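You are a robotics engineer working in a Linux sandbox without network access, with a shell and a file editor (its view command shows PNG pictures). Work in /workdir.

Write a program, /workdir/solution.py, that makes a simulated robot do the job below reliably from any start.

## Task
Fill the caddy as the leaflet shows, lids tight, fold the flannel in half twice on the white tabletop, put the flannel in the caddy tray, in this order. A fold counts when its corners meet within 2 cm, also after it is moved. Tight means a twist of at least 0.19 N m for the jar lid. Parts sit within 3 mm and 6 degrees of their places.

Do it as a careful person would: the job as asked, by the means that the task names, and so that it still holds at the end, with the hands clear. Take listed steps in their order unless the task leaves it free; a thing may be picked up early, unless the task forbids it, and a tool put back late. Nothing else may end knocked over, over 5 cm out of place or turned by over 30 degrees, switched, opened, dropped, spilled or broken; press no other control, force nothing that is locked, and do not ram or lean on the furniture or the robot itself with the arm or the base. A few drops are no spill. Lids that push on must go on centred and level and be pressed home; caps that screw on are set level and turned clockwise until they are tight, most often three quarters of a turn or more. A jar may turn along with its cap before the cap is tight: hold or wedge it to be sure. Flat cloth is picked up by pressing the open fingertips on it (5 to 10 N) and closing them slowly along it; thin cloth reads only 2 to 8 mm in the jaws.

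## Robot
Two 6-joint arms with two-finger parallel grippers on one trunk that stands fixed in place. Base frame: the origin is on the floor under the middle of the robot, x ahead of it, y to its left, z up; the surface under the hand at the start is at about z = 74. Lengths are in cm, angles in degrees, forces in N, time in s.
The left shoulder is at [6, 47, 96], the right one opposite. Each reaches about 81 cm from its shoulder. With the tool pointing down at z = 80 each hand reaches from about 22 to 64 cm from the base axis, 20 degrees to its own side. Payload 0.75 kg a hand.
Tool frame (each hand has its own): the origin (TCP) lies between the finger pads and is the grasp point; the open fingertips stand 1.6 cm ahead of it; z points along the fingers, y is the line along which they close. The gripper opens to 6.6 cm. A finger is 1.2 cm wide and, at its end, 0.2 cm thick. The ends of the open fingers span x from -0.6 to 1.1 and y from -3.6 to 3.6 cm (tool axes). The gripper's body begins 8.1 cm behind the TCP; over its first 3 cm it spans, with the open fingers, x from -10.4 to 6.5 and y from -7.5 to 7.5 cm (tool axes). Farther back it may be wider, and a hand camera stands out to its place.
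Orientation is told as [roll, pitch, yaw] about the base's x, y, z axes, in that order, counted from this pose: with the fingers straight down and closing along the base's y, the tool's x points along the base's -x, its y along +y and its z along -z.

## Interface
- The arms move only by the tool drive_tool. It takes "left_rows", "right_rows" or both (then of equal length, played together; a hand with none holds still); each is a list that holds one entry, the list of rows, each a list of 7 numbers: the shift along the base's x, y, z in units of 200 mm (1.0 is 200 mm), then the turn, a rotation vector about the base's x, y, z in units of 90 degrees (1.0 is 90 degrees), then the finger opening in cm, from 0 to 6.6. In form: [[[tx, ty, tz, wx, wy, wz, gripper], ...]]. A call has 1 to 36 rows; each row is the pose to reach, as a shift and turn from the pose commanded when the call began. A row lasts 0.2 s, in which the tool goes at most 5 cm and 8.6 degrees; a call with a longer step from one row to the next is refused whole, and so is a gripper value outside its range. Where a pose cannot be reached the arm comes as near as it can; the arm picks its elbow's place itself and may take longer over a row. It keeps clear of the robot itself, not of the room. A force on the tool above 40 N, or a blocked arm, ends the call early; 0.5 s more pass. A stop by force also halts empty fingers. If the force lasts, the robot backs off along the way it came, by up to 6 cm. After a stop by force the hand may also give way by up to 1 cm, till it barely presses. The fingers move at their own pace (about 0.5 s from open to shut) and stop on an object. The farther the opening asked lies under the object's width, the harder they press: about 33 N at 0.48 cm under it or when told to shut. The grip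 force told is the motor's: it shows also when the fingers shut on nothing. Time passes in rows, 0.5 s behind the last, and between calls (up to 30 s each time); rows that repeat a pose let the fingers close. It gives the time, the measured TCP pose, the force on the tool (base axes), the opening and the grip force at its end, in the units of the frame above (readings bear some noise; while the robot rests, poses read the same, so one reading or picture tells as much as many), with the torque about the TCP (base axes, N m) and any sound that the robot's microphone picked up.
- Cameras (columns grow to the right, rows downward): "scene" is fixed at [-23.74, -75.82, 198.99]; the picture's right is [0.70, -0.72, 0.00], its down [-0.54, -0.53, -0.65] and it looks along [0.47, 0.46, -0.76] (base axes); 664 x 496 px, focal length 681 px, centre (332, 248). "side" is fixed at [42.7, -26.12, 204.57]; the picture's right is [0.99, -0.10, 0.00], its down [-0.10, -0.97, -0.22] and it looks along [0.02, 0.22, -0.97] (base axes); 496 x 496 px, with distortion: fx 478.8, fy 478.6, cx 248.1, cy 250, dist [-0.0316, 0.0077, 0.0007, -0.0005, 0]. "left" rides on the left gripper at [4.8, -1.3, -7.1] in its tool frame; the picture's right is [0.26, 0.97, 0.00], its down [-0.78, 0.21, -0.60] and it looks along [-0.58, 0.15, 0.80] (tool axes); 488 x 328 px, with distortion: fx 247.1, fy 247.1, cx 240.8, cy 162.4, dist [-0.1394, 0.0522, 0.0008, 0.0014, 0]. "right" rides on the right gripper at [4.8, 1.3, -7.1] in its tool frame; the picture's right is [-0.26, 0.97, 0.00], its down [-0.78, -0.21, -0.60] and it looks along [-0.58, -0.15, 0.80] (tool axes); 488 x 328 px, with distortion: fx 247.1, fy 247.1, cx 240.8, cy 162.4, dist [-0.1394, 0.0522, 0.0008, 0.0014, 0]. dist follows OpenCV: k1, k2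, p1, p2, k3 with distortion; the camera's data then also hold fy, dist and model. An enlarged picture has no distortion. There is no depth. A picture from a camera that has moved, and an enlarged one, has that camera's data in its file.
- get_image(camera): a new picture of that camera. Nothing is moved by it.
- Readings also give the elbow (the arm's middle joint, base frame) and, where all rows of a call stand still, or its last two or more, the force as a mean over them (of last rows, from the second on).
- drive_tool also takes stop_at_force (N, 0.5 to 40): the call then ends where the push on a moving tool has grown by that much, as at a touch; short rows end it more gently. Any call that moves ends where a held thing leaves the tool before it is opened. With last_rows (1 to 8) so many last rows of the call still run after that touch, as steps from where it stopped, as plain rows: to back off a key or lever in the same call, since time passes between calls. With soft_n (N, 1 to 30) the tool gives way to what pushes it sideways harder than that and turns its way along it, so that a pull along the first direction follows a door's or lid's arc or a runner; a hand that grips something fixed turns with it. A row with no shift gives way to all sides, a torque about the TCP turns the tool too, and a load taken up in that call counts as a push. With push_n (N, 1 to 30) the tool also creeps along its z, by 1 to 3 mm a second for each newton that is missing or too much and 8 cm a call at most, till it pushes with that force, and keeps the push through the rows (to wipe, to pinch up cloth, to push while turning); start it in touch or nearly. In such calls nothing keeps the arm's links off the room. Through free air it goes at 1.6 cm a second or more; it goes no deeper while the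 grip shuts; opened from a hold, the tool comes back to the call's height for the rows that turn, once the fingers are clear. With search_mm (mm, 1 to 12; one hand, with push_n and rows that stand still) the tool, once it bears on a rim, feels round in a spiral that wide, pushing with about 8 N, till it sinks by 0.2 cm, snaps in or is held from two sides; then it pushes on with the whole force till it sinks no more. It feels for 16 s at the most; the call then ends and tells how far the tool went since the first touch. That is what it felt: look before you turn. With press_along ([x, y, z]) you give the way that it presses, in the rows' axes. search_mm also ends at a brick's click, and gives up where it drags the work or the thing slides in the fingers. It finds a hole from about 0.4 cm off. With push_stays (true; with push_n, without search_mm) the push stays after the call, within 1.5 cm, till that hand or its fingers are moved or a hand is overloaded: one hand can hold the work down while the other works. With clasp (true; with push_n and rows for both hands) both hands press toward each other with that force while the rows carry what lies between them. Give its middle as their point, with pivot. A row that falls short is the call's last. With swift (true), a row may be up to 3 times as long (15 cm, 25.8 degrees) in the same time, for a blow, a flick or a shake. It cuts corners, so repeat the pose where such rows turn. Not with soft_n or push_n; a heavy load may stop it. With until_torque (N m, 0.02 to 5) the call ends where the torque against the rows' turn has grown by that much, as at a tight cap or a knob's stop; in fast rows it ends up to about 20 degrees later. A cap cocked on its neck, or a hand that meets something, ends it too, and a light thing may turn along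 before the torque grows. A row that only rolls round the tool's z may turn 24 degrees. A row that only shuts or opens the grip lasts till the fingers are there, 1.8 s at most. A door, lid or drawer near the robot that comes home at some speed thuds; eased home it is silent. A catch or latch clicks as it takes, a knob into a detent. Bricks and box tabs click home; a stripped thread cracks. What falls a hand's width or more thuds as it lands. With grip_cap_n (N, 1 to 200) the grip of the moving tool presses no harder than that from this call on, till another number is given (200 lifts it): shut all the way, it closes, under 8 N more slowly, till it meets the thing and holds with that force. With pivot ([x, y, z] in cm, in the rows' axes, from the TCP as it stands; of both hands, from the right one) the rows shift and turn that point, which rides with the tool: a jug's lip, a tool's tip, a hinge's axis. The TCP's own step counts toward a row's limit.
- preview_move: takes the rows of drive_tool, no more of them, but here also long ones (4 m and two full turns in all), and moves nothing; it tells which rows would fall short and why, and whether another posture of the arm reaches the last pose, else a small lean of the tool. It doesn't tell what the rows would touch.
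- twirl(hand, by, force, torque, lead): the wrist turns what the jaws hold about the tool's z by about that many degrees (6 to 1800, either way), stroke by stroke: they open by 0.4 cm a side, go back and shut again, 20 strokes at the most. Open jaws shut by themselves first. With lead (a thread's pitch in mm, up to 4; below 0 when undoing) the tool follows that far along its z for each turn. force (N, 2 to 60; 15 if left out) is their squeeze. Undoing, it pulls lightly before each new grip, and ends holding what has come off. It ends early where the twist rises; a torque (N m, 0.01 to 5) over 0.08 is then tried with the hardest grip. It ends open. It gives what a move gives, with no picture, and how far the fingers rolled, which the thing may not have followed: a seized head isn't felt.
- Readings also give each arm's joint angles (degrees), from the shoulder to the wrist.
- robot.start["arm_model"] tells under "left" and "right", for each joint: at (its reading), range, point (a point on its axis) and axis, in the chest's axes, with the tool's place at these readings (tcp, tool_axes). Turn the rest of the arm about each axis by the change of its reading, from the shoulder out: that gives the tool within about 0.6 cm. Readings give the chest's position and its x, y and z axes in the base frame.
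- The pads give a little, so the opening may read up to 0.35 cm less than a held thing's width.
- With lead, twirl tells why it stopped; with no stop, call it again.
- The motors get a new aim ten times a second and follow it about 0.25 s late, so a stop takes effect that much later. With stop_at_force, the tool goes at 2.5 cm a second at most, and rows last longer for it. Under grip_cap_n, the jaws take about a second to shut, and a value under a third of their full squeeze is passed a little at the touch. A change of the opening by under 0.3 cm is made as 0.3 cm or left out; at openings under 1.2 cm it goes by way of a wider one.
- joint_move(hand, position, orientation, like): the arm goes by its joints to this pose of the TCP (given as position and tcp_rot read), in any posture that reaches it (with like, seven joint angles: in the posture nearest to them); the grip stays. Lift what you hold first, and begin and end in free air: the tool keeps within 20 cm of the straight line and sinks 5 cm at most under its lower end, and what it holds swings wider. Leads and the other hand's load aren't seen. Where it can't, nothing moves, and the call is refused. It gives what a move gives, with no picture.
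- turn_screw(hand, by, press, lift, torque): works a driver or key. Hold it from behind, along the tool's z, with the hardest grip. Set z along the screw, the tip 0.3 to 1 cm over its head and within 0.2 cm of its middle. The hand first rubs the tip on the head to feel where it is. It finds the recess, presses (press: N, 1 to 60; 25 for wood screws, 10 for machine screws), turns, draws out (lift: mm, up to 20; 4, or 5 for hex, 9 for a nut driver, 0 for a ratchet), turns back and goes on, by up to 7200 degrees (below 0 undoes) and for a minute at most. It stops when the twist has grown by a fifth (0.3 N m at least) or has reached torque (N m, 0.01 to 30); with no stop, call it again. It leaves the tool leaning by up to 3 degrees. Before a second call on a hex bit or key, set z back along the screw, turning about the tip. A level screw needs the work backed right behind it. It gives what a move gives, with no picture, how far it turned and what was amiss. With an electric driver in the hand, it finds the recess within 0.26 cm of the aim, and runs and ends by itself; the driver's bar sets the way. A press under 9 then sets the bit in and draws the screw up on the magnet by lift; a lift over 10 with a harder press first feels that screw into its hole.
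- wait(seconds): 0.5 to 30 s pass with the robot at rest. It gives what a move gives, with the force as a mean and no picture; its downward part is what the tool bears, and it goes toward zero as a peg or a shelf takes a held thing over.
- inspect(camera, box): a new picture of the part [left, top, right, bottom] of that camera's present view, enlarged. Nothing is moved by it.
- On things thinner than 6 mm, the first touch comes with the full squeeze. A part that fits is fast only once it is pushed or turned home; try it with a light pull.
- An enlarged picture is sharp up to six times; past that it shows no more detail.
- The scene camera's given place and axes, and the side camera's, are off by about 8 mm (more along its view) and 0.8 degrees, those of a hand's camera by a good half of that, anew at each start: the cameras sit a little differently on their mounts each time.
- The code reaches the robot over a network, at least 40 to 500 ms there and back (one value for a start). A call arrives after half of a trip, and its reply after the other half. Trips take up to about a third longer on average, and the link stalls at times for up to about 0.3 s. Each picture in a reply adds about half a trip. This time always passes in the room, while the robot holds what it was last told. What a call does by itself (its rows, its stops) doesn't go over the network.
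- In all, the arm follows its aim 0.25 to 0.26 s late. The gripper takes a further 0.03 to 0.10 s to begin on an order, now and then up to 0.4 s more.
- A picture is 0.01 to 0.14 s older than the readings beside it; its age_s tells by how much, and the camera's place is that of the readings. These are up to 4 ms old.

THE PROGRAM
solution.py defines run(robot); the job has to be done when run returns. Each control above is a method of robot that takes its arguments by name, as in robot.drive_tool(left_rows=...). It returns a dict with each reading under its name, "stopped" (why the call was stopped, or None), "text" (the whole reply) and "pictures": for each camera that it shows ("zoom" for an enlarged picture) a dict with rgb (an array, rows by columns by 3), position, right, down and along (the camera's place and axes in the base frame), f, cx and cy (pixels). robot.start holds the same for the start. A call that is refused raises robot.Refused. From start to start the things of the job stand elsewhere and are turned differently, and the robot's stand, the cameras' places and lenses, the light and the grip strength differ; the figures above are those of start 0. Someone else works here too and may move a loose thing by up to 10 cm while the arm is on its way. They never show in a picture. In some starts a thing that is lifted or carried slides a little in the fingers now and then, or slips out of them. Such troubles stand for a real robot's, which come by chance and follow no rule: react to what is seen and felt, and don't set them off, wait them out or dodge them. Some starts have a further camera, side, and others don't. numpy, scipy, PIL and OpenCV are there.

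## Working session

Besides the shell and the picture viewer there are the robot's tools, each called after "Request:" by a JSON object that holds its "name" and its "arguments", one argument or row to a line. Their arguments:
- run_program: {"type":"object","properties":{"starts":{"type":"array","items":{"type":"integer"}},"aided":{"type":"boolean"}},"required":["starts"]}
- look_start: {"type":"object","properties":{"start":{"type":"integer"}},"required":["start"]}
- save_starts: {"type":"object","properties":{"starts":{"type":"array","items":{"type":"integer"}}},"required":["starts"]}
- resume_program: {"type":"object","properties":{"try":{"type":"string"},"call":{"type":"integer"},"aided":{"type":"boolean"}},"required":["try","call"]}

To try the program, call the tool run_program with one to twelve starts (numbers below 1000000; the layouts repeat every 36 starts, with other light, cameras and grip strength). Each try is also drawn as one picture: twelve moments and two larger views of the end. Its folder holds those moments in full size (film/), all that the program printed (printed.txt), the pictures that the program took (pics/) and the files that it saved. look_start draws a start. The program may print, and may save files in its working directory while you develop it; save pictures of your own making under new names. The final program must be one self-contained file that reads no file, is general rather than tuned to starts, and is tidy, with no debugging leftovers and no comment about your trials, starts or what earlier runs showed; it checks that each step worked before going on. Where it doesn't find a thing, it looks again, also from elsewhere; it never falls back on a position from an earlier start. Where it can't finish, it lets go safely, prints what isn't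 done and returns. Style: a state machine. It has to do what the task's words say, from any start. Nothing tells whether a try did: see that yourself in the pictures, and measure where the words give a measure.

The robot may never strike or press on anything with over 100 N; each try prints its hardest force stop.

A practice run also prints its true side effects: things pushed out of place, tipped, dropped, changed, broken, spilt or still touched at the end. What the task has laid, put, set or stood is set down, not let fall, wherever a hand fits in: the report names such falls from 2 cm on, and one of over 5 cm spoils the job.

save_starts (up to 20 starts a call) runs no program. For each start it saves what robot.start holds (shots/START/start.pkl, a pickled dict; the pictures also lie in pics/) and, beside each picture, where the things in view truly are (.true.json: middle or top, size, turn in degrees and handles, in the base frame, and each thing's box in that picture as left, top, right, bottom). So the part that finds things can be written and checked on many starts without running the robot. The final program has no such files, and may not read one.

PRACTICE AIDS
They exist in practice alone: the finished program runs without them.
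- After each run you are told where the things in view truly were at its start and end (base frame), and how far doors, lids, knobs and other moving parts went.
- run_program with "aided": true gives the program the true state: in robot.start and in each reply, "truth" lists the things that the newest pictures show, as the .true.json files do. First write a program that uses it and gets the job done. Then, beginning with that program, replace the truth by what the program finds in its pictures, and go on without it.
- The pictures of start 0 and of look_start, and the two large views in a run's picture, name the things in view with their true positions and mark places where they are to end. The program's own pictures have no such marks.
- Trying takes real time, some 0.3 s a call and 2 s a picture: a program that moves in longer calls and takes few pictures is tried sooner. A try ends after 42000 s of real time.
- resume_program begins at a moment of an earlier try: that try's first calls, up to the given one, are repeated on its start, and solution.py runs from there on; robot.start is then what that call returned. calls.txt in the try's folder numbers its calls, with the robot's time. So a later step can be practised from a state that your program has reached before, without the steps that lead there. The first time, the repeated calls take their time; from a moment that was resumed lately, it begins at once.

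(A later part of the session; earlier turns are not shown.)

```bash
cd /workdir; cat src/72_touch.py; cat dev/exp93.py; cat dev/rs.py; cat dev/exp95.py; cat dev/mk2.sh
```

```text
# ---------------------------------------------------------------- fingertips on cloth

def fingertips_at(rotation, point):
    return frame(rotation, point - rotation @ TIP)


def resting_at(rotation, point):
    """The hand's pose with the lower edge of its fingertips on the point's level."""
    return fingertips_at(rotation, point + 0.6 * abs(rotation[2, 0]) * UP)


def spatula_at(way, point, width, lean):
    """The hand lies low, pointing along a way, with its lower fingertip at the point."""
    rotation = hand_rotation(heading(way) + math.pi / 2, math.radians(lean), heading(way))
    return fingertips_at(rotation, point + (width / 2 + 0.15) * rotation[:, 1] * np.sign(rotation[2, 1]))


def between(knots, counts):
    """Even steps from each knot to the next, so many each time; the last knot is the last step."""
    return np.vstack([np.linspace(a, b, count, endpoint=False) for a, b, count in zip(knots, knots[1:], counts)]
                     + [knots[-1]])


def lay_track(rotation, end, way, knots, counts):
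    """Poses that lay hanging cloth along a way, so many from each knot (distance before the end, height, lean) on."""
    return [fingertips_at(turn(np.cross(-way, UP) * math.radians(lean)) @ rotation, end - before * way + height * UP)
            for before, height, lean in between(knots, counts)]


def jaws_on(layers):
    """The least and the most that the jaws read on so many layers lying flat."""
    return 0.03 + 0.055 * layers, 0.28 + 0.05 * layers


class Toucher:
    """Finds the flannel, and lands on it, drags, pinches and lays it."""

    MARGINS = ((36, 1.5), (30, 0.8), (20, 0.3))

    def __init__(self, rig, eyes, bench, scout):
        self.rig, self.eyes, self.bench, self.scout = rig, eyes, bench, scout

    def border_from_above(self, places, level):
        points = [np.zeros((0, 3))]
        for x, y in places:
            arms = self.rig.arms if y > -6 else self.rig.arms[::-1]
            view = self.scout.overlook(arms[0], x, y, 30.0) or self.scout.overlook(arms[1], x, y, 30.0)
            if view:
                points.append(cloth_border(view, level))
        return np.vstack(points)

    def find(self, expected, level=TABLE_Z + 0.2):
        """The flannel's outline; it is looked for where it is expected, then all over the table."""
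        guess, seen = expected, 0.0
        for attempt in range(4):
            (x, y), reach = guess.middle[:2], np.ptp(guess.corners[:, 0]) / 2
            places = [(x - 1, y)] if reach < 10 and not attempt else [(x - 0.7 * reach, y), (x + 0.55 * reach, y)]
            points = self.border_from_above(places, level)
            if len(points) < 60 or attempt == 2:
                points = self.border_from_above([(30, 12), (43, 12), (55, 12), (40, 38), (42, -22)], level)
            if len(points) >= 60:
                corners, seen = fit_sides(box_around(points, expected.forward), points)
                guess = Outline(corners)
                spy_outline(self, guess, seen, points)  #dbg
                if seen.min() > 0.3 and seen.mean() > 0.68 and guess.sides.min() > 0.4 * SHEET:
                    return guess
        raise Trouble("the flannel's outline is not in sight")

    def look_down(self, arm, outline, sides, depth=SHEET):
        """The outline, corrected by what the hand's camera shows of these sides, within that depth of the first."""
        points = cloth_border(self.eyes.look(arm.side), outline.corners[0, 2])
        points = points[(points - outline.spot(sides[0], 0.0)) @ outline.inward(sides[0]) < depth]
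        corners, seen = fit_sides(outline.corners, points, (3.5, 2.0, 0.8, 0.4))
        dbg('DOWN', arm.side, seen, length(corners - outline.corners))  #dbg
        if seen[list(sides)].min() < 0.06:
            raise Trouble("the flannel is not where it was")
        return Outline(corners)

    def fits(self, poses, cloth, elbow, gap):
        """Whether the hands reach their poses ({arm: poses}), and they and the cloth's points keep clear of things."""
        obstacles, to_caddy = self.bench.obstacles(), inverse(self.eyes.caddy)
        return (all((np.abs(carry(to_caddy, point)[:2]) - CADDY_HALF).max() > gap / 2 for point in cloth)
                and all(arm.reaches(pose, elbow, 125.0) for arm in poses for pose in poses[arm])
                and all(hand_gap(carry(inverse(pose), obstacles), 6.0) > gap
                        and self.bench.room_gap(pose) > -4 * (pose[0, 3] > 45) for arm in poses for pose in poses[arm]))

    def first_fit(self, options, demands, purpose, margins=MARGINS):
        """The first option with room for the hands and the cloth; demands(option) gives their poses and points."""
        for elbow, gap in margins:
            for option in options:
                if self.fits(*demands(option), elbow, gap):
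                    return option
        raise Trouble(f"there is no room to {purpose}")

    def come_over(self, goals, grip=None):
        """Bring the hands to poses above the flannel, passing over the caddy's things."""
        rig = self.rig
        if len(goals) == 1:
            self.scout.park(rig.other(*goals))
        low = {arm: shifted(arm.pose, (Scout.TRAVEL_Z - arm.place[2]) * UP) for arm in goals
               if arm.place[2] < Scout.TRAVEL_Z - 1}
        if low:
            rig.move_all(low)
        rig.move_all({arm: shifted(pose, max(Scout.TRAVEL_Z - pose[2, 3], 0) * UP) for arm, pose in goals.items()},
                     4.0, grip)

    def land(self, places, width, force, pulls=None):
        """Set the open fingertips down at their places ({arm: (rotation, point)}) and bear on them.

        Returns the commands that keep up the force, and the points touched.
        """
        rig = self.rig
        poses = {arm: resting_at(*place) for arm, place in places.items()}
        rig.move_all({arm: shifted(pose, 2.5 * UP) for arm, pose in poses.items()}, grip=width)
        rig.move_all({arm: shifted(pose, 0.9 * UP) for arm, pose in poses.items()}, 1.0)
        for height in (0.8, 0.7, 0.6):
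            if max(length((arm.place - pose[:3, 3])[:2]) for arm, pose in poses.items()) > 0.07:
                rig.follow({arm: arm.line(shifted(pose, height * UP), 1.0, least=3) for arm, pose in poses.items()})
        paths = {arm: arm.line(pose, 0.3, least=3) for arm, pose in poses.items()}
        down = {arm: arm.commands(path) for arm, path in paths.items()}
        self.play({arm: rows + [arm.pressing(rows[-1], f) for f in (2, 4, 5)] for arm, rows in down.items()})
        touched, commands = {}, {}
        for arm, (rotation, point) in places.items():
            point = at_height(point, arm.lowest)
            touched[arm] = point + (pulls[arm] if pulls else 0)
            here, there = (arm.joints_for(resting_at(rotation, p)) for p in (point, touched[arm]))
            middle, half = arm.slack(here)
            base = here + middle + half * np.sign(paths[arm][-1] - paths[arm][0])
            commands[arm] = [arm.pressing(base + (there - here) * part, f)
                             for part, f in ((0.5, 5), (1, 5), (1, (5 + force) / 2), (1, force))]
        self.play(commands)
        return {arm: rows[-1] for arm, rows in commands.items()}, touched

    def play(self, commands, grips=None):
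        stop = self.rig.play(commands, grips)
        if stop:
            raise Trouble(stop)

    def shut(self, hold, rows=2):
        """Close the fingers slowly, each step taking that many rows, while the arms keep their commands."""
        for _ in range(4):
            widths = {arm: np.append(np.repeat(np.arange(min(arm.grip, arm.width + 0.1) - 0.33, 0.2, -0.33), rows),
                                     [0.0] * 3) for arm in hold}
            count = max(len(some) for some in widths.values())
            if not self.rig.play({arm: [hold[arm]] * count for arm in hold}, widths):
                return

    def rise(self, hold, height):
        """Ease the force off and lift the hands straight up."""
        paths = {arm: arm.commands(arm.line(shifted(arm.pose, (height + 0.1) * UP), max(0.4, height / 4), least=3))
                 for arm in hold}
        self.play({arm: list(np.linspace(hold[arm], path[0], 4)[1:-1]) + path for arm, path in paths.items()})

    def spatula(self, way, point, width, lean):
        """The low-lying hand's pose, steeper than that lean where the robot's own platform is close behind it."""
        while lean > 30 and self.bench.room_gap(spatula_at(way, at_height(point - 0.4 * way, TABLE_Z), width, lean)) < -8:
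            lean -= 1
        return spatula_at(way, point, width, lean)

    def slip_under(self, arm, way, points, width, lean, force=0.0, onward=()):
        """Slide the lower fingertip along the table through the points, and close on the cloth that lies on it.

        Before it closes it slides on by each of the onward steps; they may be made up one by one.
        """
        rig = self.rig

        def pose(point, z, opening=width, leaning=lean):
            return self.spatula(way, at_height(point, z), opening, leaning)

        def slide(knots):
            steps = between(knots, np.ceil(length(np.diff(knots, axis=0)) / 0.42).astype(int))
            rows = arm.commands([arm.joints_for(pose(step, level)) for step in steps])
            forces = np.interp((steps - points[0]) @ way, (2.0, 3.5), (force, -1.0))
            stop = rig.play({arm: [arm.pressing(*row) for row in zip(rows, forces)] + rows[-1:]})
            dbg('SLID', arm.side, arm.force, pose(knots[-1], level)[:3, 3] - arm.place)  #dbg
            if stop or length(pose(knots[-1], level)[:3, 3] - arm.place) > 2.0:
                raise Trouble("the fingertip does not slide on the table")
            return knots[-1]

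        rig.move(arm, pose(points[0], TABLE_Z + 8, leaning=lean - 6), pose(points[0], TABLE_Z + 1.2), grip=width)
        rig.follow({arm: arm.line(pose(points[0], TABLE_Z + 0.6), 1.0, least=3)})
        rig.press(arm, pose(points[0], TABLE_Z - 0.15), 4.0, 0.3)
        level = arm.lowest
        end = slide(points)
        for step in onward:
            end = slide([end, end + step])
        spy_slide(self, arm)  #dbg
        parts = np.linspace(1, 0, 9)[1:]
        commands = arm.commands([arm.joints_for(pose(end, level + 0.45 - 0.3 * part, part * width,
                                                     49 + (lean - 49) * part)) for part in parts])
        if rig.play({arm: commands + commands[-1:] * 2}, {arm: parts * width}):
            self.shut({arm: commands[-1]})
        dbg('SCOOP', arm.side, level - TABLE_Z, arm.width)  #dbg

    def flatten_grip(self, arm, way, layers):
        """Where the fold stands curled up between the jaws, open them a little to let it unroll, and close again."""
        for _ in range(3):
            if arm.width > jaws_on(layers)[1] - 0.02:
                self.rig.move(arm, shifted(arm.pose, 0.7 * UP), pace=1.0, touching=True)
                self.rig.set_grip(arm, 1.6, 4)
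                self.rig.move(arm, shifted(arm.pose, -0.4 * way), pace=1.0, touching=True)
                self.shut({arm: arm.q + arm.lag}, 1)
                dbg('AGAIN', arm.side, arm.width)  #dbg

    @staticmethod
    def check_layers(layers, *arms):
        least, most = jaws_on(layers)
        if not all(least < arm.width < most for arm in arms):
            raise Trouble("the fingers do not hold the flannel as meant")

    def drag(self, outline, goal, hands, width, stretch=0.0):
        """Slide the flannel to a goal; hands: {arm: (x, y, yaw, lean)} in the flannel's own axes."""
        begin, end = table_values(outline.pose), table_values(goal.pose)
        end[2] = begin[2] + math.degrees(wrap(math.radians(end[2] - begin[2])))

        def track(arm, option, count, level=outline.corners[0, 2]):
            (x, y, yaw, lean), (twist, more, share) = hands[arm], option
            rotation = hand_rotation(math.radians(yaw + twist), math.radians(lean + more))
            return [table_pose(*(begin + (end - begin) * part))
                    @ resting_at(rotation, np.array([x, share * y + np.sign(y) * stretch * part, level - TABLE_Z]))
                    for part in np.linspace(0, 1, count)]

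        def effort(option):
            return abs(option[0]) / 30 + option[1] / 10 + 6 * (1 - option[2])

        options = list(itertools.product((0, -25, 25, -50, 50, -90, 90), (0, 10, 20, 30), (1.0, 0.65)))
        tracks = [{option: track(arm, option, 5) for option in options} for arm in hands]
        usable = [[option for option in options if self.fits({arm: some[option]}, [], *self.MARGINS[-1])]
                  for arm, some in zip(hands, tracks)]
        choices = ([some[option] for some, option in zip(tracks, choice)] + [choice] for choice in
                   sorted(itertools.product(*usable), key=lambda choice: sum(map(effort, choice))))
        choices = [choice for choice in itertools.islice(choices, 400) if len(hands) == 1 or all(
            hand_gap(carry(inverse(one) @ other, HAND_SKIN), width) > 1.0 for one, other in zip(*choice[:2]))]
        chosen = dict(zip(hands, self.first_fit(choices, lambda choice: (dict(zip(hands, choice)), []),
                                                "drag the flannel")[-1]))
        dbg('DRAG', begin, end, list(chosen.values()))  #dbg
        first = {arm: track(arm, option, 1)[0] for arm, option in chosen.items()}
        self.come_over(first, width)
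        _, touched = self.land({arm: (pose[:3, :3], at_height(carry(pose, TIP), outline.corners[0, 2]))
                                for arm, pose in first.items()}, width, 5.0)
        count = 8 + int(length(end[:2] - begin[:2]) / 1.5 + abs(end[2] - begin[2]) / 7)
        commands = {arm: [arm.pressing(command, 4.5) for command in
                          arm.commands([arm.joints_for(pose) for pose in track(arm, option, count, touched[arm][2])])]
                    for arm, option in chosen.items()}
        self.play(commands)
        self.rise({arm: rows[-1] for arm, rows in commands.items()}, 4.0)

    def strip_off(self, arm, middle):
        """Draw the part in a hand off the flannel, which the other hand holds back in case it clings."""
        other, way = self.rig.other(arm), unit(at_height(arm.place, TABLE_Z) - middle)
        outward = other.bearing(middle)
        places = [(hand_rotation(outward + twist, math.radians(15), outward), middle - back * toward(outward))
                  for back in (0, 3, 6, 9) for twist in np.radians([0, -30, 30])]
        places = [place for place in places
                  if hand_gap(carry(inverse(resting_at(*place)) @ arm.pose, HAND_SKIN), Arm.OPEN) > 4.0]
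        place = self.first_fit(places, lambda place: ({other: [resting_at(*place)]}, []), "hold the flannel back")
        self.scout.travel(other, shifted(resting_at(*place), 5 * UP))
        hold, _ = self.land({other: place}, 4.0, 16.0)
        self.rig.move(arm, shifted(arm.pose, 0.6 * UP), shifted(arm.pose, 1.5 * UP + 4 * way), pace=0.6, touching=True)
        spy_strip(self, arm)  #dbg
        self.rise(hold, 5.0)
        self.scout.park(other)

    def lay(self, tracks, way):
        """Lay what hangs from the hands along their tracks, open the fingers and lift them off."""
        rig = self.rig
        rig.follow({arm: arm.line(track[0], 1.5) + [arm.joints_for(pose) for pose in track]
                    for arm, track in tracks.items()})
        widths = [1, 2, 3, 4, 5, 6, 6]
        rig.play({arm: arm.commands([arm.joints_for(shifted(track[-1], width * (0.1 * UP + 0.35 * way)))
                                     for width in widths]) for arm, track in tracks.items()},
                 dict.fromkeys(tracks, widths))
        rig.move_all({arm: shifted(arm.pose, 7 * UP + 1.5 * way) for arm in tracks}, 1.5)

    def put_down(self):
        """Lower cloth that is still in the fingers onto what lies below, let go and draw the fingers out."""
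        holding = [arm for arm in self.rig.arms if arm.grip < 0.5]
        if holding:
            over_caddy = min((np.abs(carry(inverse(self.eyes.caddy), arm.tip)[:2]) - CADDY_HALF).max()
                             for arm in holding) < 8
            drop = max(min(arm.tip[2] for arm in holding) - TABLE_Z - (4.0 if over_caddy else 1.0), 0)
            self.rig.play({arm: arm.commands(arm.line(shifted(arm.pose, -drop * UP), 1.2)) for arm in holding},
                          stop_at_force=15)
            self.rig.play({arm: [arm.q + arm.lag] * 3 for arm in holding}, dict.fromkeys(holding, [0.7, 1.4, 2.0]))
        low = [arm for arm in self.rig.arms if arm.tip[2] < TABLE_Z + 5]
        if low:
            self.rig.move_all({arm: shifted(arm.pose, 2.2 * UP - 4 * arm.pose[:3, 2]) for arm in low}, 1.0)
class Enough(Exception): pass
def main(raw):
    global spy_fold
    robot,job=resumed_cloth(raw); V=eval(open('/workdir/cache/var').read()); v=V[counter()%len(V)]; dbg('VAR',v); F=job.folder
    for k,x in v.items(): setattr(F,k,x)
    if 'pin' in v:
        a,c,lean=v['pin']
        F.pinning_place=lambda strip:(hand_rotation(heading(-strip.inward(NEAR)), math.radians(lean)), strip.corners[1] + a * strip.inward(RIGHT) + c * strip.inward(NEAR) + 0.2 * UP)
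    old=spy_fold
    def spy(me,label,what=None):
        old(me,label,what)
        if label==v.get('stop'): raise Enough
    spy_fold=spy
    if job.folds==2:
        lay=F.lay
        def watched(tracks,way):
            (arm,track),=tracks.items(); c=robot.truth['caddy']; M=carry(table_pose(*c['centre'][:2],c['yaw']),[*TRAY_MIDDLE,0]); a=0
            for b in np.linspace(1,len(track),6).astype(int):
                F.rig.follow({arm:(arm.line(track[0],1.5) if not a else [])+[arm.joints_for(p) for p in track[a:b]]}); a=b
                jpg('lay%02d'%b,F.eyes.look('scene',M+4*UP-4*way,17)); C=np.array(robot.truth['flannel']['own_corners'])[F._u]-M
                dbg('LAY',b,-C@way,C@np.cross(UP,way),C[:,2])
            lay({arm:track[-1:]},way)
        if v.get('watch',0): F.lay=watched
    job.TRIES=v.get('tries',1)
    try: job.run()
    except Enough: pass
def resumed_cloth(raw):
    """finds the run and call that this resume starts from, and restores the job from its log"""
    import glob,re
    want=np.array(raw.start['right_position']+raw.start['left_position']); best=(9,)
    for run in open('/workdir/cache/sources').read().split():
        for d in glob.glob('/workdir/runs/%s'%run):
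            f=open(d+'/log.pkl','rb'); last=None
            try:
                while True:
                    k,name,_,e=_pk.load(f); last=e if 'right_position' in e else last
                    best=min(best,(length(np.array(last['right_position']+last['left_position'])-want)+abs(last['t']-raw.start['t'])/300,-k,d.split('/')[-1]))
            except EOFError: pass
    _,n,run=best; n=-n; robot,job=resumed_job(raw,run); job.to_do=[]; job.bench.seated=list(PARTS); job.eyes.look('scene'); c=robot.truth['caddy']
    if length(job.eyes.caddy[:2,3]-c['centre'][:2])>1.5: job.eyes.caddy=table_pose(*c['centre'][:2],c['yaw'])
    for l in open('/workdir/runs/%s/debug.txt'%run):
        if l.startswith('SEEN'):
            w=l.replace('[',' ').replace(']',' ').split()
            if int(w[1])<=n+1: job.folds=int(w[2]); job.flannel=Outline.placed(*map(float,w[3:6]),SHEET/(1+(job.folds>0)),SHEET/(1+(job.folds>1))); job.drags=int(job.folds==1 and abs(float(w[5]))>45)
    dbg('FROM',run,n,best[0]); return robot,job
def main(raw):
    robot,job=resumed_job(raw,'173_start10063'); rig=job.rig; R=rig.right; F=job.fitter
    R.lag=R.pressing(R.q+R.lag,48)-R.q
    top=R.tip.copy(); dbg('top',top,R.force,np.degrees(R.q)); rig.move(R,shifted(R.pose,3*UP),pace=1.0); job.eyes.look('right')
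    begin=R.pose_at(np.append(R.joints_for(fingertips_at(hand_rotation(0.25),top))[:5],math.radians(-160)))
    out=toward(R.bearing(top)); plain=Arm.pressing
    for wanted,side,grip in ((0,(0,0),4.2),(29,(0,0),4.2),(34,(0,0),4.2),(30,(8,0),4.0),(30,(-8,0),4.0),(30,(0,8),4.0),(30,(0,-8),4.0),(30,(0,13),3.8)):
        job.scout.travel(R,shifted(begin,1.5*UP),begin[2,3]+1.5,grip=grip); rig.settle(R,shifted(begin,UP),TIP[2],.08,3)
        if wanted: rig.press(R,begin,10.)
        push=38.*bool(wanted); T=[]; k=0
        try:
            while R.q[5]<math.radians(140):
                f=min(k/2,1)*(side[0]*out+side[1]*np.cross(UP,out)); k+=1
                Arm.pressing=lambda s,c,force:c+s.GIVE*s.kin.torques(c,f-force*UP,carry(s.kin.forward(c),TIP))
                push=F.bear(R,begin,push,wanted,24.)*bool(wanted); T.append([-R.moment@R.pose[:3,2],*R.force,length(R.force),*(R.tip-top)])
        except Trouble as e: dbg('STOP',e)
        Arm.pressing=plain; T=np.array(T)[3:]; job.eyes.look('right')
        dbg('RES',wanted,side,T.mean(0),'max',T[:,4].max(),'last',T[-1,5:],robot.truth['caddy']['centre'],spin(robot))
        rig.move(R,shifted(R.pose,1.2*UP),pace=1.)
#!/bin/bash
cd /workdir; rm -f cache/count; cat src/*.py dev/harness.py dev/calib0.py dev/show.py "$@" > solution.py; python3 -m py_compile solution.py && echo ok
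```

```bash
cd /workdir; cat src/20_arm.py src/90_job.py; cat dev/exp88.py
```

```text
TIP = np.array([0.0, 0.0, 1.6])


class Arm:
    """One arm: where it truly is, and which commands take it to a pose.

    The joints read off by constant angles (zero) and the camera sits a little
    off its given place (mount); both are found by calibration. Each joint also
    rests beside its command, by its sag under gravity and by its friction.
    """

    OPEN = 6.6
    SAG = np.radians([0.0, 0.14, 0.11, 0.42, 0.40, 0.0])
    FRICTION = np.radians([0.14, 0.19, 0.10, 0.15, 0.18, 0.16])
    GIVE = np.radians([0.14, 0.14, 0.11, 0.42, 0.40, 0.40])
    LOAD_FRICTION = np.radians([0.0, 0.08, 0.08, 0.0, 0.0, 0.0])

    def __init__(self, side, start):
        self.side = side
        self.kin = Kinematics(start["arm_model"][side], np.array(start["chest position"]))
        self.read(start)
        self.zero = np.zeros(6)
        self.given_mount = inverse(self.kin.forward(self.q)) @ given_pose(start["pictures"][side])
        self.mount = self.given_mount
        self.lag = self.slack(self.q)[0]
        self.grip = self.OPEN

    def read(self, reply):
        side = self.side
        turned = Rotation.from_euler("xyz", reply[side + "_tcp_rot"], degrees=True).as_matrix()
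        self.q = self.kin.backward(frame(turned @ HAND_DOWN, reply[side + "_position"]))
        self.width = reply[side + "_grip_width"]
        self.force = np.array(reply.get(side + "_mean force") or reply[side + "_contact_force"])
        self.moment = np.array(reply[side + "_moment"])

    @property
    def pose(self):
        return self.pose_at(self.q)

    @property
    def place(self):
        return self.pose[:3, 3]

    @property
    def tip(self):
        """The point between the fingertips."""
        return carry(self.pose, TIP)

    @property
    def lowest(self):
        """The height of the fingertips' lowest corner."""
        corners = [TIP + (x, side * (self.width / 2 + 0.1), 0) for x in (-0.6, 0.6) for side in (-1, 1)]
        return carry(self.pose, corners)[:, 2].min()

    @property
    def at_ease(self):
        """The command that keeps the arm where it is without pressing."""
        return self.q + self.slack(self.q)[0]

    def pose_at(self, q):
        return self.kin.forward(q + self.zero)

    def joints_for(self, pose):
        return self.kin.backward(pose) - self.zero

    def reaches(self, pose, elbow=32.0, twist=80.0):
        """Whether the pose is in reach, clear of joint limits and of a stretched elbow."""
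        q = self.joints_for(pose)
        margin = np.radians([5, 3, 3, 175 - twist, 4, 6])
        return bool(np.all(q > self.kin.low + margin) and np.all(q < self.kin.high - margin)
                    and math.radians(elbow) < q[2] < math.radians(152) and q[4] > 0.25)

    def drawn_in(self, pose):
        """The pose, moved toward the shoulder as far as it takes to come within reach."""
        way = -toward(self.bearing(pose[:3, 3]))
        options = [shifted(pose, step * way) for step in np.arange(0.0, 10.0, 0.5)]
        return next((option for option in options if self.joints_for(option)[2] > math.radians(24)), pose)

    def bearing(self, point):
        return heading(point - self.kin.shoulder)

    def slack(self, q):
        """Middle and half width of the band in which a command moves no joint."""
        pose, axes, pivots = self.kin.chain(q)
        weights = ((7.8, (pivots[1] + pivots[2]) / 2, 2), (7.8, (pivots[2] + pivots[3]) / 2, 3),
                   (8.8, pivots[4] + 9.0 * pose[:3, 2] - 1.5 * pose[:3, 0], 6))
        load = np.zeros(6)
        for weight, point, joints in weights:
            load[:joints] += (axes * np.cross((point - pivots) / 100, -weight * UP)).sum(1)[:joints]
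        return -self.SAG * load, self.FRICTION + self.LOAD_FRICTION * np.abs(load)

    def line(self, goal, pace, start=None, least=2):
        """Joint angles, one set a row, along a straight line with a soft start and end."""
        q0 = self.q if start is None else start
        q1, begin = self.joints_for(goal), self.pose_at(q0)
        shift = goal[:3, 3] - begin[:3, 3]
        tip = swing(begin[:3, 2], goal[:3, 2])
        turning = math.degrees(length(tip) + abs(q1[5] - q0[5]) / 2)
        count = max(least, math.ceil(1.3 * max(length(shift) / pace, turning / min(7.0, 3 * pace))))
        steps = np.minimum(np.minimum(np.arange(1, count + 1), np.arange(count, 0, -1)),
                           max(1.0, count / 4))
        path = []
        for part in np.cumsum(steps) / steps.sum():
            pose = frame(turn(tip * part) @ begin[:3, :3], begin[:3, 3] + shift * part)
            path.append(np.append(self.joints_for(pose)[:5], q0[5] + (q1[5] - q0[5]) * part))
        return path

    def route(self, goals, pace):
        path = []
        for goal in goals:
            path += self.line(goal, pace, path[-1] if path else None)
        return path

    def commands(self, path):
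        """Joint commands that make the joints follow the path despite sag and friction."""
        middle, half = self.slack(self.q)
        side = np.clip((self.lag - middle) / half, -1, 1)
        result, before = [], self.q
        for q in path:
            side = np.clip(side + (q - before) / math.radians(0.04), -1, 1)
            middle, half = self.slack(q)
            result.append(q + middle + half * side)
            before = q
        return result

    def pressing(self, command, force):
        """The command, moved on so far that the fingertips bear down with that force."""
        return command + self.GIVE * self.kin.torques(command, -force * UP, carry(self.kin.forward(command), TIP))

    def relax(self, gain):
        """In free air the lag lies within the slack: draw the estimate toward it."""
        middle, half = self.slack(self.q)
        self.lag += gain * (np.clip(self.lag, middle - half, middle + half) - self.lag)


class Rig:
    """Both arms, and the calls that move them."""

    def __init__(self, robot):
        self.robot = robot
        self.left = Arm("left", robot.start)
        self.right = Arm("right", robot.start)
        self.arms = (self.left, self.right)

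    def other(self, arm):
        return self.right if arm is self.left else self.left

    def call(self, name, **arguments):
        aims = [arm.q + arm.lag for arm in self.arms]
        reply = getattr(self.robot, name)(**arguments)
        for arm, aim in zip(self.arms, aims):
            arm.read(reply)
            arm.lag = aim - arm.q
        return reply

    def play(self, commands, grips=None, **options):
        """Send joint commands ({arm: one a row}); returns why the arms stopped early, or None."""
        arms = list(commands)
        count = max(len(commands[arm]) for arm in arms)
        tracks = {}
        for arm in arms:
            grip = np.atleast_1d((grips or {}).get(arm, arm.grip))
            tracks[arm] = np.array([np.append(commands[arm][min(k, len(commands[arm]) - 1)],
                                              grip[min(k, len(grip) - 1)]) for k in range(count)])
        tracks = self.subdivide(tracks)
        while len(tracks[arms[0]]):
            rows = {arm: self.rows(arm, tracks[arm][:36]) for arm in arms}
            count = min(len(some) for some in rows.values())
            reply = self.call("drive_tool", **{arm.side + "_rows": [rows[arm][:count]] for arm in arms},
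                              **options)
            for arm in arms:
                arm.grip = float(tracks[arm][count - 1, 6])
                arm.lag = tracks[arm][count - 1, :6] - arm.q
                tracks[arm] = tracks[arm][count:]
            if reply["stopped"]:
                for arm in arms:
                    arm.lag = np.zeros(6)
                return reply["stopped"]
            if "out of reach" in reply["text"]:
                for arm in arms:
                    arm.lag = arm.slack(arm.q)[0]
                return "a hand is out of reach"
        return None

    @staticmethod
    def subdivide(tracks):
        """Put in rows wherever a step would be longer than the robot takes."""
        last = {arm: np.append(arm.q + arm.lag, tracks[arm][0, 6]) for arm in tracks}
        result = {arm: [] for arm in tracks}
        for rows in zip(*tracks.values()):
            need = 1
            for arm, row in zip(tracks, rows):
                step = inverse(arm.kin.forward(last[arm])) @ arm.kin.forward(row)
                need = max(need, math.ceil(length(step[:3, 3]) / 4.6),
                           math.ceil(math.degrees(length(turn_of(step[:3, :3]))) / 8.0))
            for arm, row in zip(tracks, rows):
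                result[arm] += list(np.linspace(last[arm], row, need + 1)[1:])
                last[arm] = row
        return {arm: np.array(rows) for arm, rows in result.items()}

    @staticmethod
    def rows(arm, track):
        """The track's first rows, as far as they stay within a half turn."""
        base, rows = arm.kin.forward(arm.q + arm.lag), []
        for row in track:
            pose = arm.kin.forward(row)
            turned = np.degrees(turn_of(pose[:3, :3] @ base[:3, :3].T))
            if length(turned) > 170:
                break
            rows.append([float(v) for v in (*(pose[:3, 3] - base[:3, 3]) / 20, *turned / 90,
                                            np.clip(row[6], 0, Arm.OPEN))])
        return rows

    def follow(self, paths, grips=None, touching=False, **options):
        """Run joint paths ({arm: path}); a stop is a trouble."""
        stop = self.play({arm: arm.commands(path) for arm, path in paths.items()}, grips, **options)
        if stop:
            raise Trouble(stop)
        if not touching:
            for arm in paths:
                arm.relax(0.6)

    def move(self, arm, *goals, pace=3.5, grip=None, touching=False):
        self.follow({arm: arm.route(goals, pace)}, None if grip is None else {arm: grip}, touching)

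    def move_all(self, goals, pace=3.5, grip=None, touching=False):
        """Move the hands at once, each to its goal ({arm: pose})."""
        self.follow({arm: arm.line(goal, pace) for arm, goal in goals.items()},
                    None if grip is None else dict.fromkeys(goals, grip), touching)

    def settle(self, arm, goal, tip=0.0, within=0.05, tries=6):
        """Correct the hand until the point that far ahead of the TCP is on its goal."""
        for attempt in range(tries + 1):
            miss = carry(goal, tip * UP) - carry(arm.pose, tip * UP)
            if (length(miss[:2]) < within and abs(miss[2]) < 3 * within) or arm.force[2] > 18 or attempt == tries:
                return length(miss[:2])
            self.follow({arm: arm.line(goal, 1.0, least=3)})

    def press(self, arm, goal, force, pace=0.6):
        """Move to the goal and bear down there; returns how far the hand stays above it."""
        commands = arm.commands(arm.line(goal, pace, least=3))
        forces = np.linspace(0, force, 2 + math.ceil(force / 4))[1:]
        stop = self.play({arm: commands + [arm.pressing(commands[-1], f) for f in forces]})
        if stop:
            raise Trouble(stop)
        return arm.place[2] - goal[2, 3]

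    def set_grip(self, arm, width, rows=2, **options):
        widths = np.linspace(arm.grip, width, rows + 1)[1:] if rows > 2 else width
        return self.play({arm: [arm.q + arm.lag] * rows}, {arm: widths}, **options)
# ---------------------------------------------------------------- the job

class Job:
    """The state machine: each state does one step, checks it and returns the next state."""

    TRIES = 6
    DRAGS = 4

    def __init__(self, robot):
        self.robot = robot
        self.rig = Rig(robot)
        self.eyes = Eyes(self.rig)
        self.bench = Bench(self.eyes)
        self.scout = Scout(self.rig, self.eyes, self.bench)
        self.fitter = Fitter(self.rig, self.eyes, self.bench, self.scout)
        self.folder = Stower(self.rig, self.eyes, self.bench, self.scout)
        self.flannel = Outline.placed(47.0, 7.0, 0.0, SHEET, SHEET)
        self.folds = 0
        self.drags = 0
        self.calibrated = False
        self.to_do = list(PARTS)
        self.lifted = set()
        self.troubles = 0

    def run(self):
        state = self.choose
        while state:
            try:
                state = state()
            except (Trouble, self.robot.Refused) as trouble:
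                print(f"{state.__name__}: {trouble}")
                report_trouble(self, state, trouble)  #dbg
                self.troubles += 1
                state = self.recover if self.troubles < self.TRIES else self.give_up

    def choose(self):
        if not self.calibrated:
            return self.calibrate
        if not self.to_do:
            return self.view_flannel
        part = self.to_do[0]
        if part in self.bench.seated:
            return self.secure
        if part not in self.bench.loose:
            return self.survey
        in_reach = self.fitter.plan(self.rig.right, part, self.bench.loose[part]).score > 0.7
        return self.seat if in_reach else self.hand_over

    def calibrate(self):
        self.scout.calibrate()
        self.calibrated, self.troubles = True, 0
        return self.choose

    def survey(self):
        self.scout.survey([part for part in self.to_do if part not in self.bench.loose])
        return self.choose

    def pick(self, arm, part, plan):
        flannel = None if part in self.lifted else self.bench.cloth_under(part)
        self.fitter.grip(arm, part, plan)
        if flannel is not None:
            self.folder.strip_off(arm, flannel)
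        self.fitter.lift(arm, part)
        self.lifted.add(part)

    def hand_over(self):
        """The left hand stands the next part where the right one can take it."""
        arm, part = self.rig.left, self.to_do[0]
        self.scout.locate(arm, part)
        spot, plan = self.fitter.staging(part)
        self.pick(arm, part, plan)
        self.fitter.set_down(arm, part, spot, plan)
        return self.seat

    def seat(self):
        arm, part = self.rig.right, self.to_do[0]
        self.scout.locate(arm, part)
        plan = self.fitter.plan(arm, part, self.bench.loose[part])
        if plan.score < -0.3:
            raise Trouble(f"the right hand cannot take the {part.name} to its seat")
        self.pick(arm, part, plan)
        self.fitter.insert(arm, part, plan)
        return self.secure

    def secure(self):
        """Tighten the part if it is a lid or cap, and see that it sits right."""
        part = self.to_do[0]
        if part is LID:
            self.fitter.tighten_lid()
        elif part is CAP:
            self.fitter.press_cap()
        if not self.fitter.is_seated(part):
            raise Trouble(f"the {part.name} does not sit right")
        tell(self.robot, self.eyes, NAME[part])  #dbg
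        self.to_do.pop(0)
        self.troubles = 0
        return self.choose

    def view_flannel(self):
        """See how the flannel lies; that tells what is to be done with it next."""
        expected = self.flannel
        stowed = self.in_tray(expected.middle)
        if stowed:
            self.scout.find_caddy(self.folder.look_past_cloth, 45)
        self.flannel = self.folder.find(expected, TABLE_Z + 0.1 + 0.15 * expected.folds + CADDY_FLOOR * stowed)
        if self.flannel.folds < expected.folds:
            raise Trouble("the flannel does not lie as it was laid")
        if not self.flannel.even:
            raise Trouble("the flannel's corners do not meet")
        if self.flannel.folds > self.folds:
            self.troubles = self.drags = 0
        self.folds = self.flannel.folds
        if self.folds == 2 and self.in_tray(self.flannel.middle):
            return self.finish if self.in_tray(self.flannel.corners) else self.tuck_in
        return (self.fold_once, self.fold_twice, self.stow)[self.folds]

    def in_tray(self, points):
        return bool(np.abs(carry(inverse(self.eyes.caddy), points)[..., :2] - TRAY_MIDDLE).max() < TRAY_HALF + 0.3)

    def in_place(self, goal, drag):
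        """Whether the flannel lies at the goal; if not, it is dragged there and has to be viewed again."""
        if goal is self.flannel or self.drags and self.flannel.lies_as(goal, 1.5 * self.drags, 4.0 * self.drags):
            return True
        if self.drags == self.DRAGS:
            raise Trouble("the flannel does not follow the fingers")
        self.drags += 1
        drag(self.flannel, goal)
        self.flannel = goal
        return False

    def fold_once(self):
        if self.in_place(self.folder.sheet_place(), self.folder.spread):
            self.flannel = self.folder.fold_sheet(self.flannel)
        return self.view_flannel

    def fold_twice(self):
        if self.in_place(self.folder.strip_place(), self.folder.turn_strip):
            self.flannel = self.folder.fold_strip(self.flannel)
        return self.view_flannel

    def stow(self):
        if self.in_place(self.folder.packet_place(self.flannel), self.folder.slide_packet):
            self.flannel = self.folder.stow(self.flannel)
        return self.view_flannel

    def tuck_in(self):
        self.drags += 1
        if self.drags > self.DRAGS:
            raise Trouble("the flannel does not follow the fingers")
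        self.flannel = self.folder.tuck_in(self.flannel)
        return self.view_flannel

    def recover(self):
        """Empty the hands and lift them; what was being handled has to be looked for anew."""
        self.empty_hands()
        self.lift_hands()
        if self.to_do:
            self.bench.loose.pop(self.to_do[0], None)
        return self.choose

    def empty_hands(self):
        if self.to_do:
            self.fitter.put_back()
        else:
            self.folder.put_down()

    def lift_hands(self):
        for arm in self.rig.arms:
            if arm.place[2] < Scout.TRAVEL_Z:
                self.rig.set_grip(arm, min(arm.width + 1.0, Arm.OPEN))
                self.rig.move(arm, shifted(arm.pose, (Scout.TRAVEL_Z - arm.place[2]) * UP), pace=1.5)

    def give_up(self):
        for step in (self.empty_hands, self.lift_hands):
            try:
                step()
            except (Trouble, self.robot.Refused) as trouble:
                print(f"while letting go: {trouble}")
        steps = ["fold the flannel once", "fold it again", "put it in the tray"][self.folds:]
        print("not done: " + ", ".join([f"seat the {part.name}" for part in self.to_do] + steps))

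    def finish(self):
        self.lift_hands()
        print("done")


def run(robot):
    Job(robot).run()
def main(robot):
    robot=Logged(robot); job=Job(robot); job.run()
    key='/workdir/cache/c2_'+'_'.join(str(v) for v in robot.start['left_position']+robot.start['right_position'])
    job.scout.park(job.rig.right); job.eyes.look('scene'); tell(robot,job.eyes,*NAME.values())
_cal=Job.calibrate
def _calibrate(self):
    nxt=_cal(self); robot=self.robot
    _pk.dump((self.eyes.errors,self.eyes.caddy),open('/workdir/cache/c2_'+'_'.join(str(v) for v in robot.start['left_position']+robot.start['right_position']),'wb'))
    return nxt
_calibrate.__name__='calibrate'; Job.calibrate=_calibrate
```

```bash
cd /workdir; ls runs/173_start10062 | head -80; grep -n "def spy_fold" -A32 dev/*.py | head -80; cat dev/pm.sh dev/c2.sh
```

```text
001_pick_jar.jpg
001_pick_jar.pk
002_hold_jar.jpg
002_hold_jar.pk
003_hold_jar.jpg
003_hold_jar.pk
004_pick_jar.jpg
004_pick_jar.pk
005_hold_jar.jpg
005_hold_jar.pk
006_hold_jar.jpg
006_hold_jar.pk
007_hold_jar.jpg
007_hold_jar.pk
008_caddy_.jpg
008_caddy_.pk
009_caddy_.jpg
009_caddy_.pk
010_done_jar.jpg
010_done_jar.pk
011_pick_sieve.jpg
011_pick_sieve.pk
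012_hold_sieve.jpg
012_hold_sieve.pk
013_hold_sieve.jpg
013_hold_sieve.pk
014_pick_sieve.jpg
014_pick_sieve.pk
015_hold_sieve.jpg
015_hold_sieve.pk
016_hold_sieve.jpg
016_hold_sieve.pk
017_hold_sieve.jpg
017_hold_sieve.pk
018_caddy_.jpg
018_caddy_.pk
019_caddy_.jpg
019_caddy_.pk
020_done_sieve.jpg
020_done_sieve.pk
021_pick_lid.jpg
021_pick_lid.pk
022_hold_lid.jpg
022_hold_lid.pk
023_hold_lid.jpg
023_hold_lid.pk
024_pick_lid.jpg
024_pick_lid.pk
025_hold_lid.jpg
025_hold_lid.pk
026_hold_lid.jpg
026_hold_lid.pk
027_hold_lid.jpg
027_hold_lid.pk
028_caddy_.jpg
028_caddy_.pk
029_caddy_.jpg
029_caddy_.pk
030_done_lid.jpg
030_done_lid.pk
031_pick_bottle.jpg
031_pick_bottle.pk
032_hold_bottle.jpg
032_hold_bottle.pk
033_hold_bottle.jpg
033_hold_bottle.pk
034_pick_bottle.jpg
034_pick_bottle.pk
035_hold_bottle.jpg
035_hold_bottle.pk
036_hold_bottle.jpg
036_hold_bottle.pk
037_hold_bottle.jpg
037_hold_bottle.pk
038_caddy_.jpg
038_caddy_.pk
039_caddy_.jpg
039_caddy_.pk
040_done_bottle.jpg
040_done_bottle.pk
dev/show.py:37:def spy_fold(me,label,what=None):
dev/show.py-38-    robot=me.rig.robot; L,R=me.rig.arms
dev/show.py-39-    if 'flannel' not in getattr(robot,'truth',{}): return
dev/show.py-40-    if isinstance(what,Arm): zoom(me,label,what.side)
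dev/show.py-41-    elif label in('back','laid','end','hang','tray'): zoom(me,label,at=R.tip*[1,1,0]+[{'back':10}.get(label,-5),6*(label!='tray'),75],r=17)
dev/show.py-42-    elif label in('L','R','mid'): me.eyes.look('right')
dev/show.py-43-    C=np.array(robot.truth['flannel']['own_corners']); f=lambda v:' '.join('%.1f'%x for x in v)
dev/show.py-44-    if label=='begin':
dev/show.py-45-        i=np.argsort(C[:,0]); me._o=[*sorted(i[:2],key=lambda k:-C[k,2]),*sorted(i[2:],key=lambda k:-C[k,2])]; me._T=C[me._o]; _dbg.write('\nF2'); return
dev/show.py-46-    C=C[me._o]; Q,E=C[:2].mean(0),C[2:].mean(0)
dev/show.py-47-    if label in('grip','ramp'): s='%.2f Q %s'%(L.width,f((Q-me._T[:2].mean(0))[:2]))
dev/show.py-48-    elif label=='clamp': s='%.2f Q-tip %s d %s'%(R.width,f(Q-R.tip),f(C[0]-C[1]))
dev/show.py-49-    elif label=='back': s='E %s'%f(E[:2])
dev/show.py-50-    elif label=='seen': s='err %s yaw %.0f'%(f((what.corners[3]-E)[:2]),math.degrees(heading(-what.inward(LEFT)))); me._E=E
dev/show.py-51-    elif label in('laid','mid'): s='Q-tip %s Emoved %s missL %s missR %s'%(f(Q-R.tip),f((E-me._E)[:2]),*(f(a.tip-carry(what[a],TIP)) for a in (L,R))); me._R=R.tip
dev/show.py-52-    elif label in 'LR': s='Q-E %s Em %s Rm %s'%(f(Q-E),f((E-me._E)[:2]),f(R.tip-me._R))
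dev/show.py-53-    else: s='SPREAD %.2f Q-E %s Emoved %s'%(length(C[:,None]-C).max(),f(Q-E),f((E-me._E)[:2]))
dev/show.py-54-    _dbg.write(' | %s %s'%(label,s)+'\n'*(label=='end')); _dbg.flush()
dev/show.py-55-def spy_stow(me,label,what):
dev/show.py-56-    robot=me.rig.robot; R=me.rig.right
dev/show.py-57-    if 'flannel' not in getattr(robot,'truth',{}): return
dev/show.py-58-    zoom(me,label,'right') if label=='scoop' else zoom(me,label,at=R.tip*[1,1,0]+[0,0,78],r=18)
dev/show.py-59-    C=np.array(robot.truth['flannel']['own_corners']); f=lambda v:' '.join('%.1f'%x for x in v)
dev/show.py-60-    if label=='scoop': me._u=np.argsort(-C[:,2])
dev/show.py-61-    C=C[me._u]
dev/show.py-62-    if label=='scoop': s='%.2f pushed %s'%(R.width,f((C-what.spot(FAR,0))@what.inward(NEAR)))
dev/show.py-63-    elif label=='hang': s='%.1f true %s'%(what,f(R.tip[2]-C[:,2]))
dev/show.py-64-    else: c=robot.truth['caddy']; P=table_pose(*c['centre'][:2],c['yaw']); D=C-carry(P,[*TRAY_MIDDLE,0]); s='SPREAD %.2f along %s side %s z %.1f'%(length(C[:,None]-C).max(),f(-D@what),f(D@np.cross(UP,what)),C[:,2].max()-74)
dev/show.py-65-    _dbg.write(' | %s %s'%(label,s)+'\n'*(label=='tray')); _dbg.flush()
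dev/show.py-66-def spy_slide(me,arm):
dev/show.py-67-    robot=me.rig.robot
dev/show.py-68-    if arm.side=='left':
dev/show.py-69-        me.nl=getattr(me,'nl',0)+1; jpg('lslid%d'%me.nl,me.eyes.look('right',arm.tip-2*UP,6)); jpg('lside%d'%me.nl,me.eyes.look('left')); return
#!/bin/bash
# usage: pm.sh height cols file...   (files relative to runs/)
cd /workdir; h=$1; c=$2; shift 2; python3 - <<P
import glob,cv2,numpy as np
ims=[]
for n in "$*".split():
    for f in sorted(glob.glob('runs/'+n)):
        im=cv2.imread(f); H=$h; W=H*7//5; s=min(H/im.shape[0],W/im.shape[1]); im=cv2.resize(im,None,fx=s,fy=s,interpolation=cv2.INTER_AREA); o=np.zeros((H,W,3),np.uint8); o[:im.shape[0],:im.shape[1]]=im[:H,:W]
        cv2.putText(o,f.split('start')[1].replace('pics/','')[:-4],(3,14),0,.5,(0,200,255),1); ims.append(o)
while len(ims)%$c: ims.append(ims[0]*0)
cv2.imwrite('view/m.png',np.vstack([np.hstack(ims[i:i+$c]) for i in range(0,len(ims),$c)]))
P
#!/bin/bash
# compact cloth results of a run
cd /workdir; for d in runs/$1*; do echo -n "${d#runs/*start}: "; tr '\n' ' ' < $d/debug.txt | grep -oE "gaps \[[^]]*\]|ramp [0-9.]+ Q( [-0-9.]+){2}|clamp [0-9.]+ Q-tip( [-0-9.]+){3} d( [-0-9.]+){3}|seen err( [-0-9.]+){2}|Q-tip( [-0-9.]+){3} Emoved( [-0-9.]+){2}|end SPREAD [0-9.]+ Q-E( [-0-9.]+){3}|scoop [0-9.]+|AGAIN|true( [0-9]+\.[0-9]){4}|TRAY [^|]*|tray SPREAD [0-9.]+|TROUBLE [0-9]+" | awk '/gaps/{g=$0;next} {if(g)printf "%s|",g; g=""; printf "%s|",$0}' | sed 's/SPREAD //g; s/  */ /g'; echo; done
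```

```bash
cd /workdir; grep -n "def take_end" -A36 runs/161_start10021/solution.py 2>/dev/null || (d=$(ls -d runs/161_* | head -1); grep -n "def take_end" -A36 $d/solution.py; grep -n "UNDER_FOLD =\|UNDER_END =" $d/solution.py); ls -d runs/16[12]_* runs/17*
```

```text
2106:    def take_end(self, strip):
2107-        """Take both layers of the strip's near end by their faces; returns the strip as last seen.
2108-
2109-        The left hand gets under the first fold and raises it, so that the right one can get under the open corners.
2110-        Its fingertip slides partly toward the robot, for straight ahead it would dig into the table.
2111-        """
2112-        rig, (left, right) = self.rig, self.rig.arms
2113-        along, across = strip.inward(RIGHT), strip.inward(NEAR)
2114-        self.come_over({left: spatula_at(across, strip.corners[1] + 4 * along + 14 * UP, 5.0, 24),
2115-                        right: shifted(resting_at(*self.pinning_place(strip)), 14 * UP + 6.5 * across)}, 5.0)
2116-        strip = self.look_down(left, strip, (RIGHT, NEAR, FAR))
2117-        spy_fold(self, 'begin')  #dbg
2118-        along, across = strip.inward(RIGHT), strip.inward(NEAR)
2119-        points = strip.corners[1] + np.array(self.UNDER_FOLD) @ [along, across]
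2120-        rig.move(left, spatula_at(across, points[0] + 8 * UP, 5.0, 52))
2121-        hold, _ = self.land({right: self.pinning_place(strip)}, 4.0, 3.0)
2122-        self.slip_under(left, across, points[:-1], 5.0, 58, 1.5)
2123-        self.flatten_grip(left, across, 2)
2124-        self.rise(hold, 5.0)
2125-        spy_fold(self, 'grip', left)  #dbg
2126-        self.check_layers(2, left)
2127-        way, entry = self.entry(strip)
2128-        rig.move(right, spatula_at(way, entry[0] + 6 * across + 11 * UP, 5.0, 35))
2129-        rig.move(left, spatula_at(across, at_height(points[-1], TABLE_Z + 5.5), 0.0, 52), pace=1.0)
2130-        spy_fold(self, 'ramp', left)  #dbg
2131-        self.slip_under(right, way, entry, Arm.OPEN, 54)
2132-        spy_fold(self, 'clamp', right)  #dbg
2133-        self.check_layers(2, left, right)
2134-        return strip
2135-
2136-    def turn_page(self, strip, knots, counts):
2137-        left, right = self.rig.arms
2138-        poses = [self.page_poses(strip, knot) for knot in between(knots, counts)[1:]]
2139-        self.rig.follow({arm: [arm.joints_for(both[arm]) for both in poses] for arm in (left, right)}, touching=True)
2140-        self.check_layers(2, left, right)
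2141-
2142-    def fold_strip(self, strip):
runs/161_start10021
runs/161_start10022
runs/161_start10023
runs/161_start10024
runs/161_start10025
runs/161_start10026
runs/161_start10027
runs/161_start10028
runs/161_start10029
runs/161_start10030
runs/161_start10031
runs/161_start10032
runs/162_start10033
runs/162_start10034
runs/162_start10035
runs/162_start10036
runs/162_start10037
runs/162_start10038
runs/162_start10039
runs/162_start10040
runs/162_start10041
runs/162_start10042
runs/162_start10043
runs/162_start10044
runs/170_start10041
runs/171_start10041
runs/172_start10045
runs/172_start10046
runs/172_start10047
runs/172_start10048
runs/172_start10049
runs/172_start10050
runs/172_start10051
runs/172_start10052
runs/172_start10053
runs/172_start10054
runs/172_start10055
runs/172_start10056
runs/173_start10057
runs/173_start10058
runs/173_start10059
runs/173_start10060
runs/173_start10061
runs/173_start10062
runs/173_start10063
runs/173_start10064
runs/173_start10065
runs/173_start10066
runs/173_start10067
runs/173_start10068
runs/174_start10063
```

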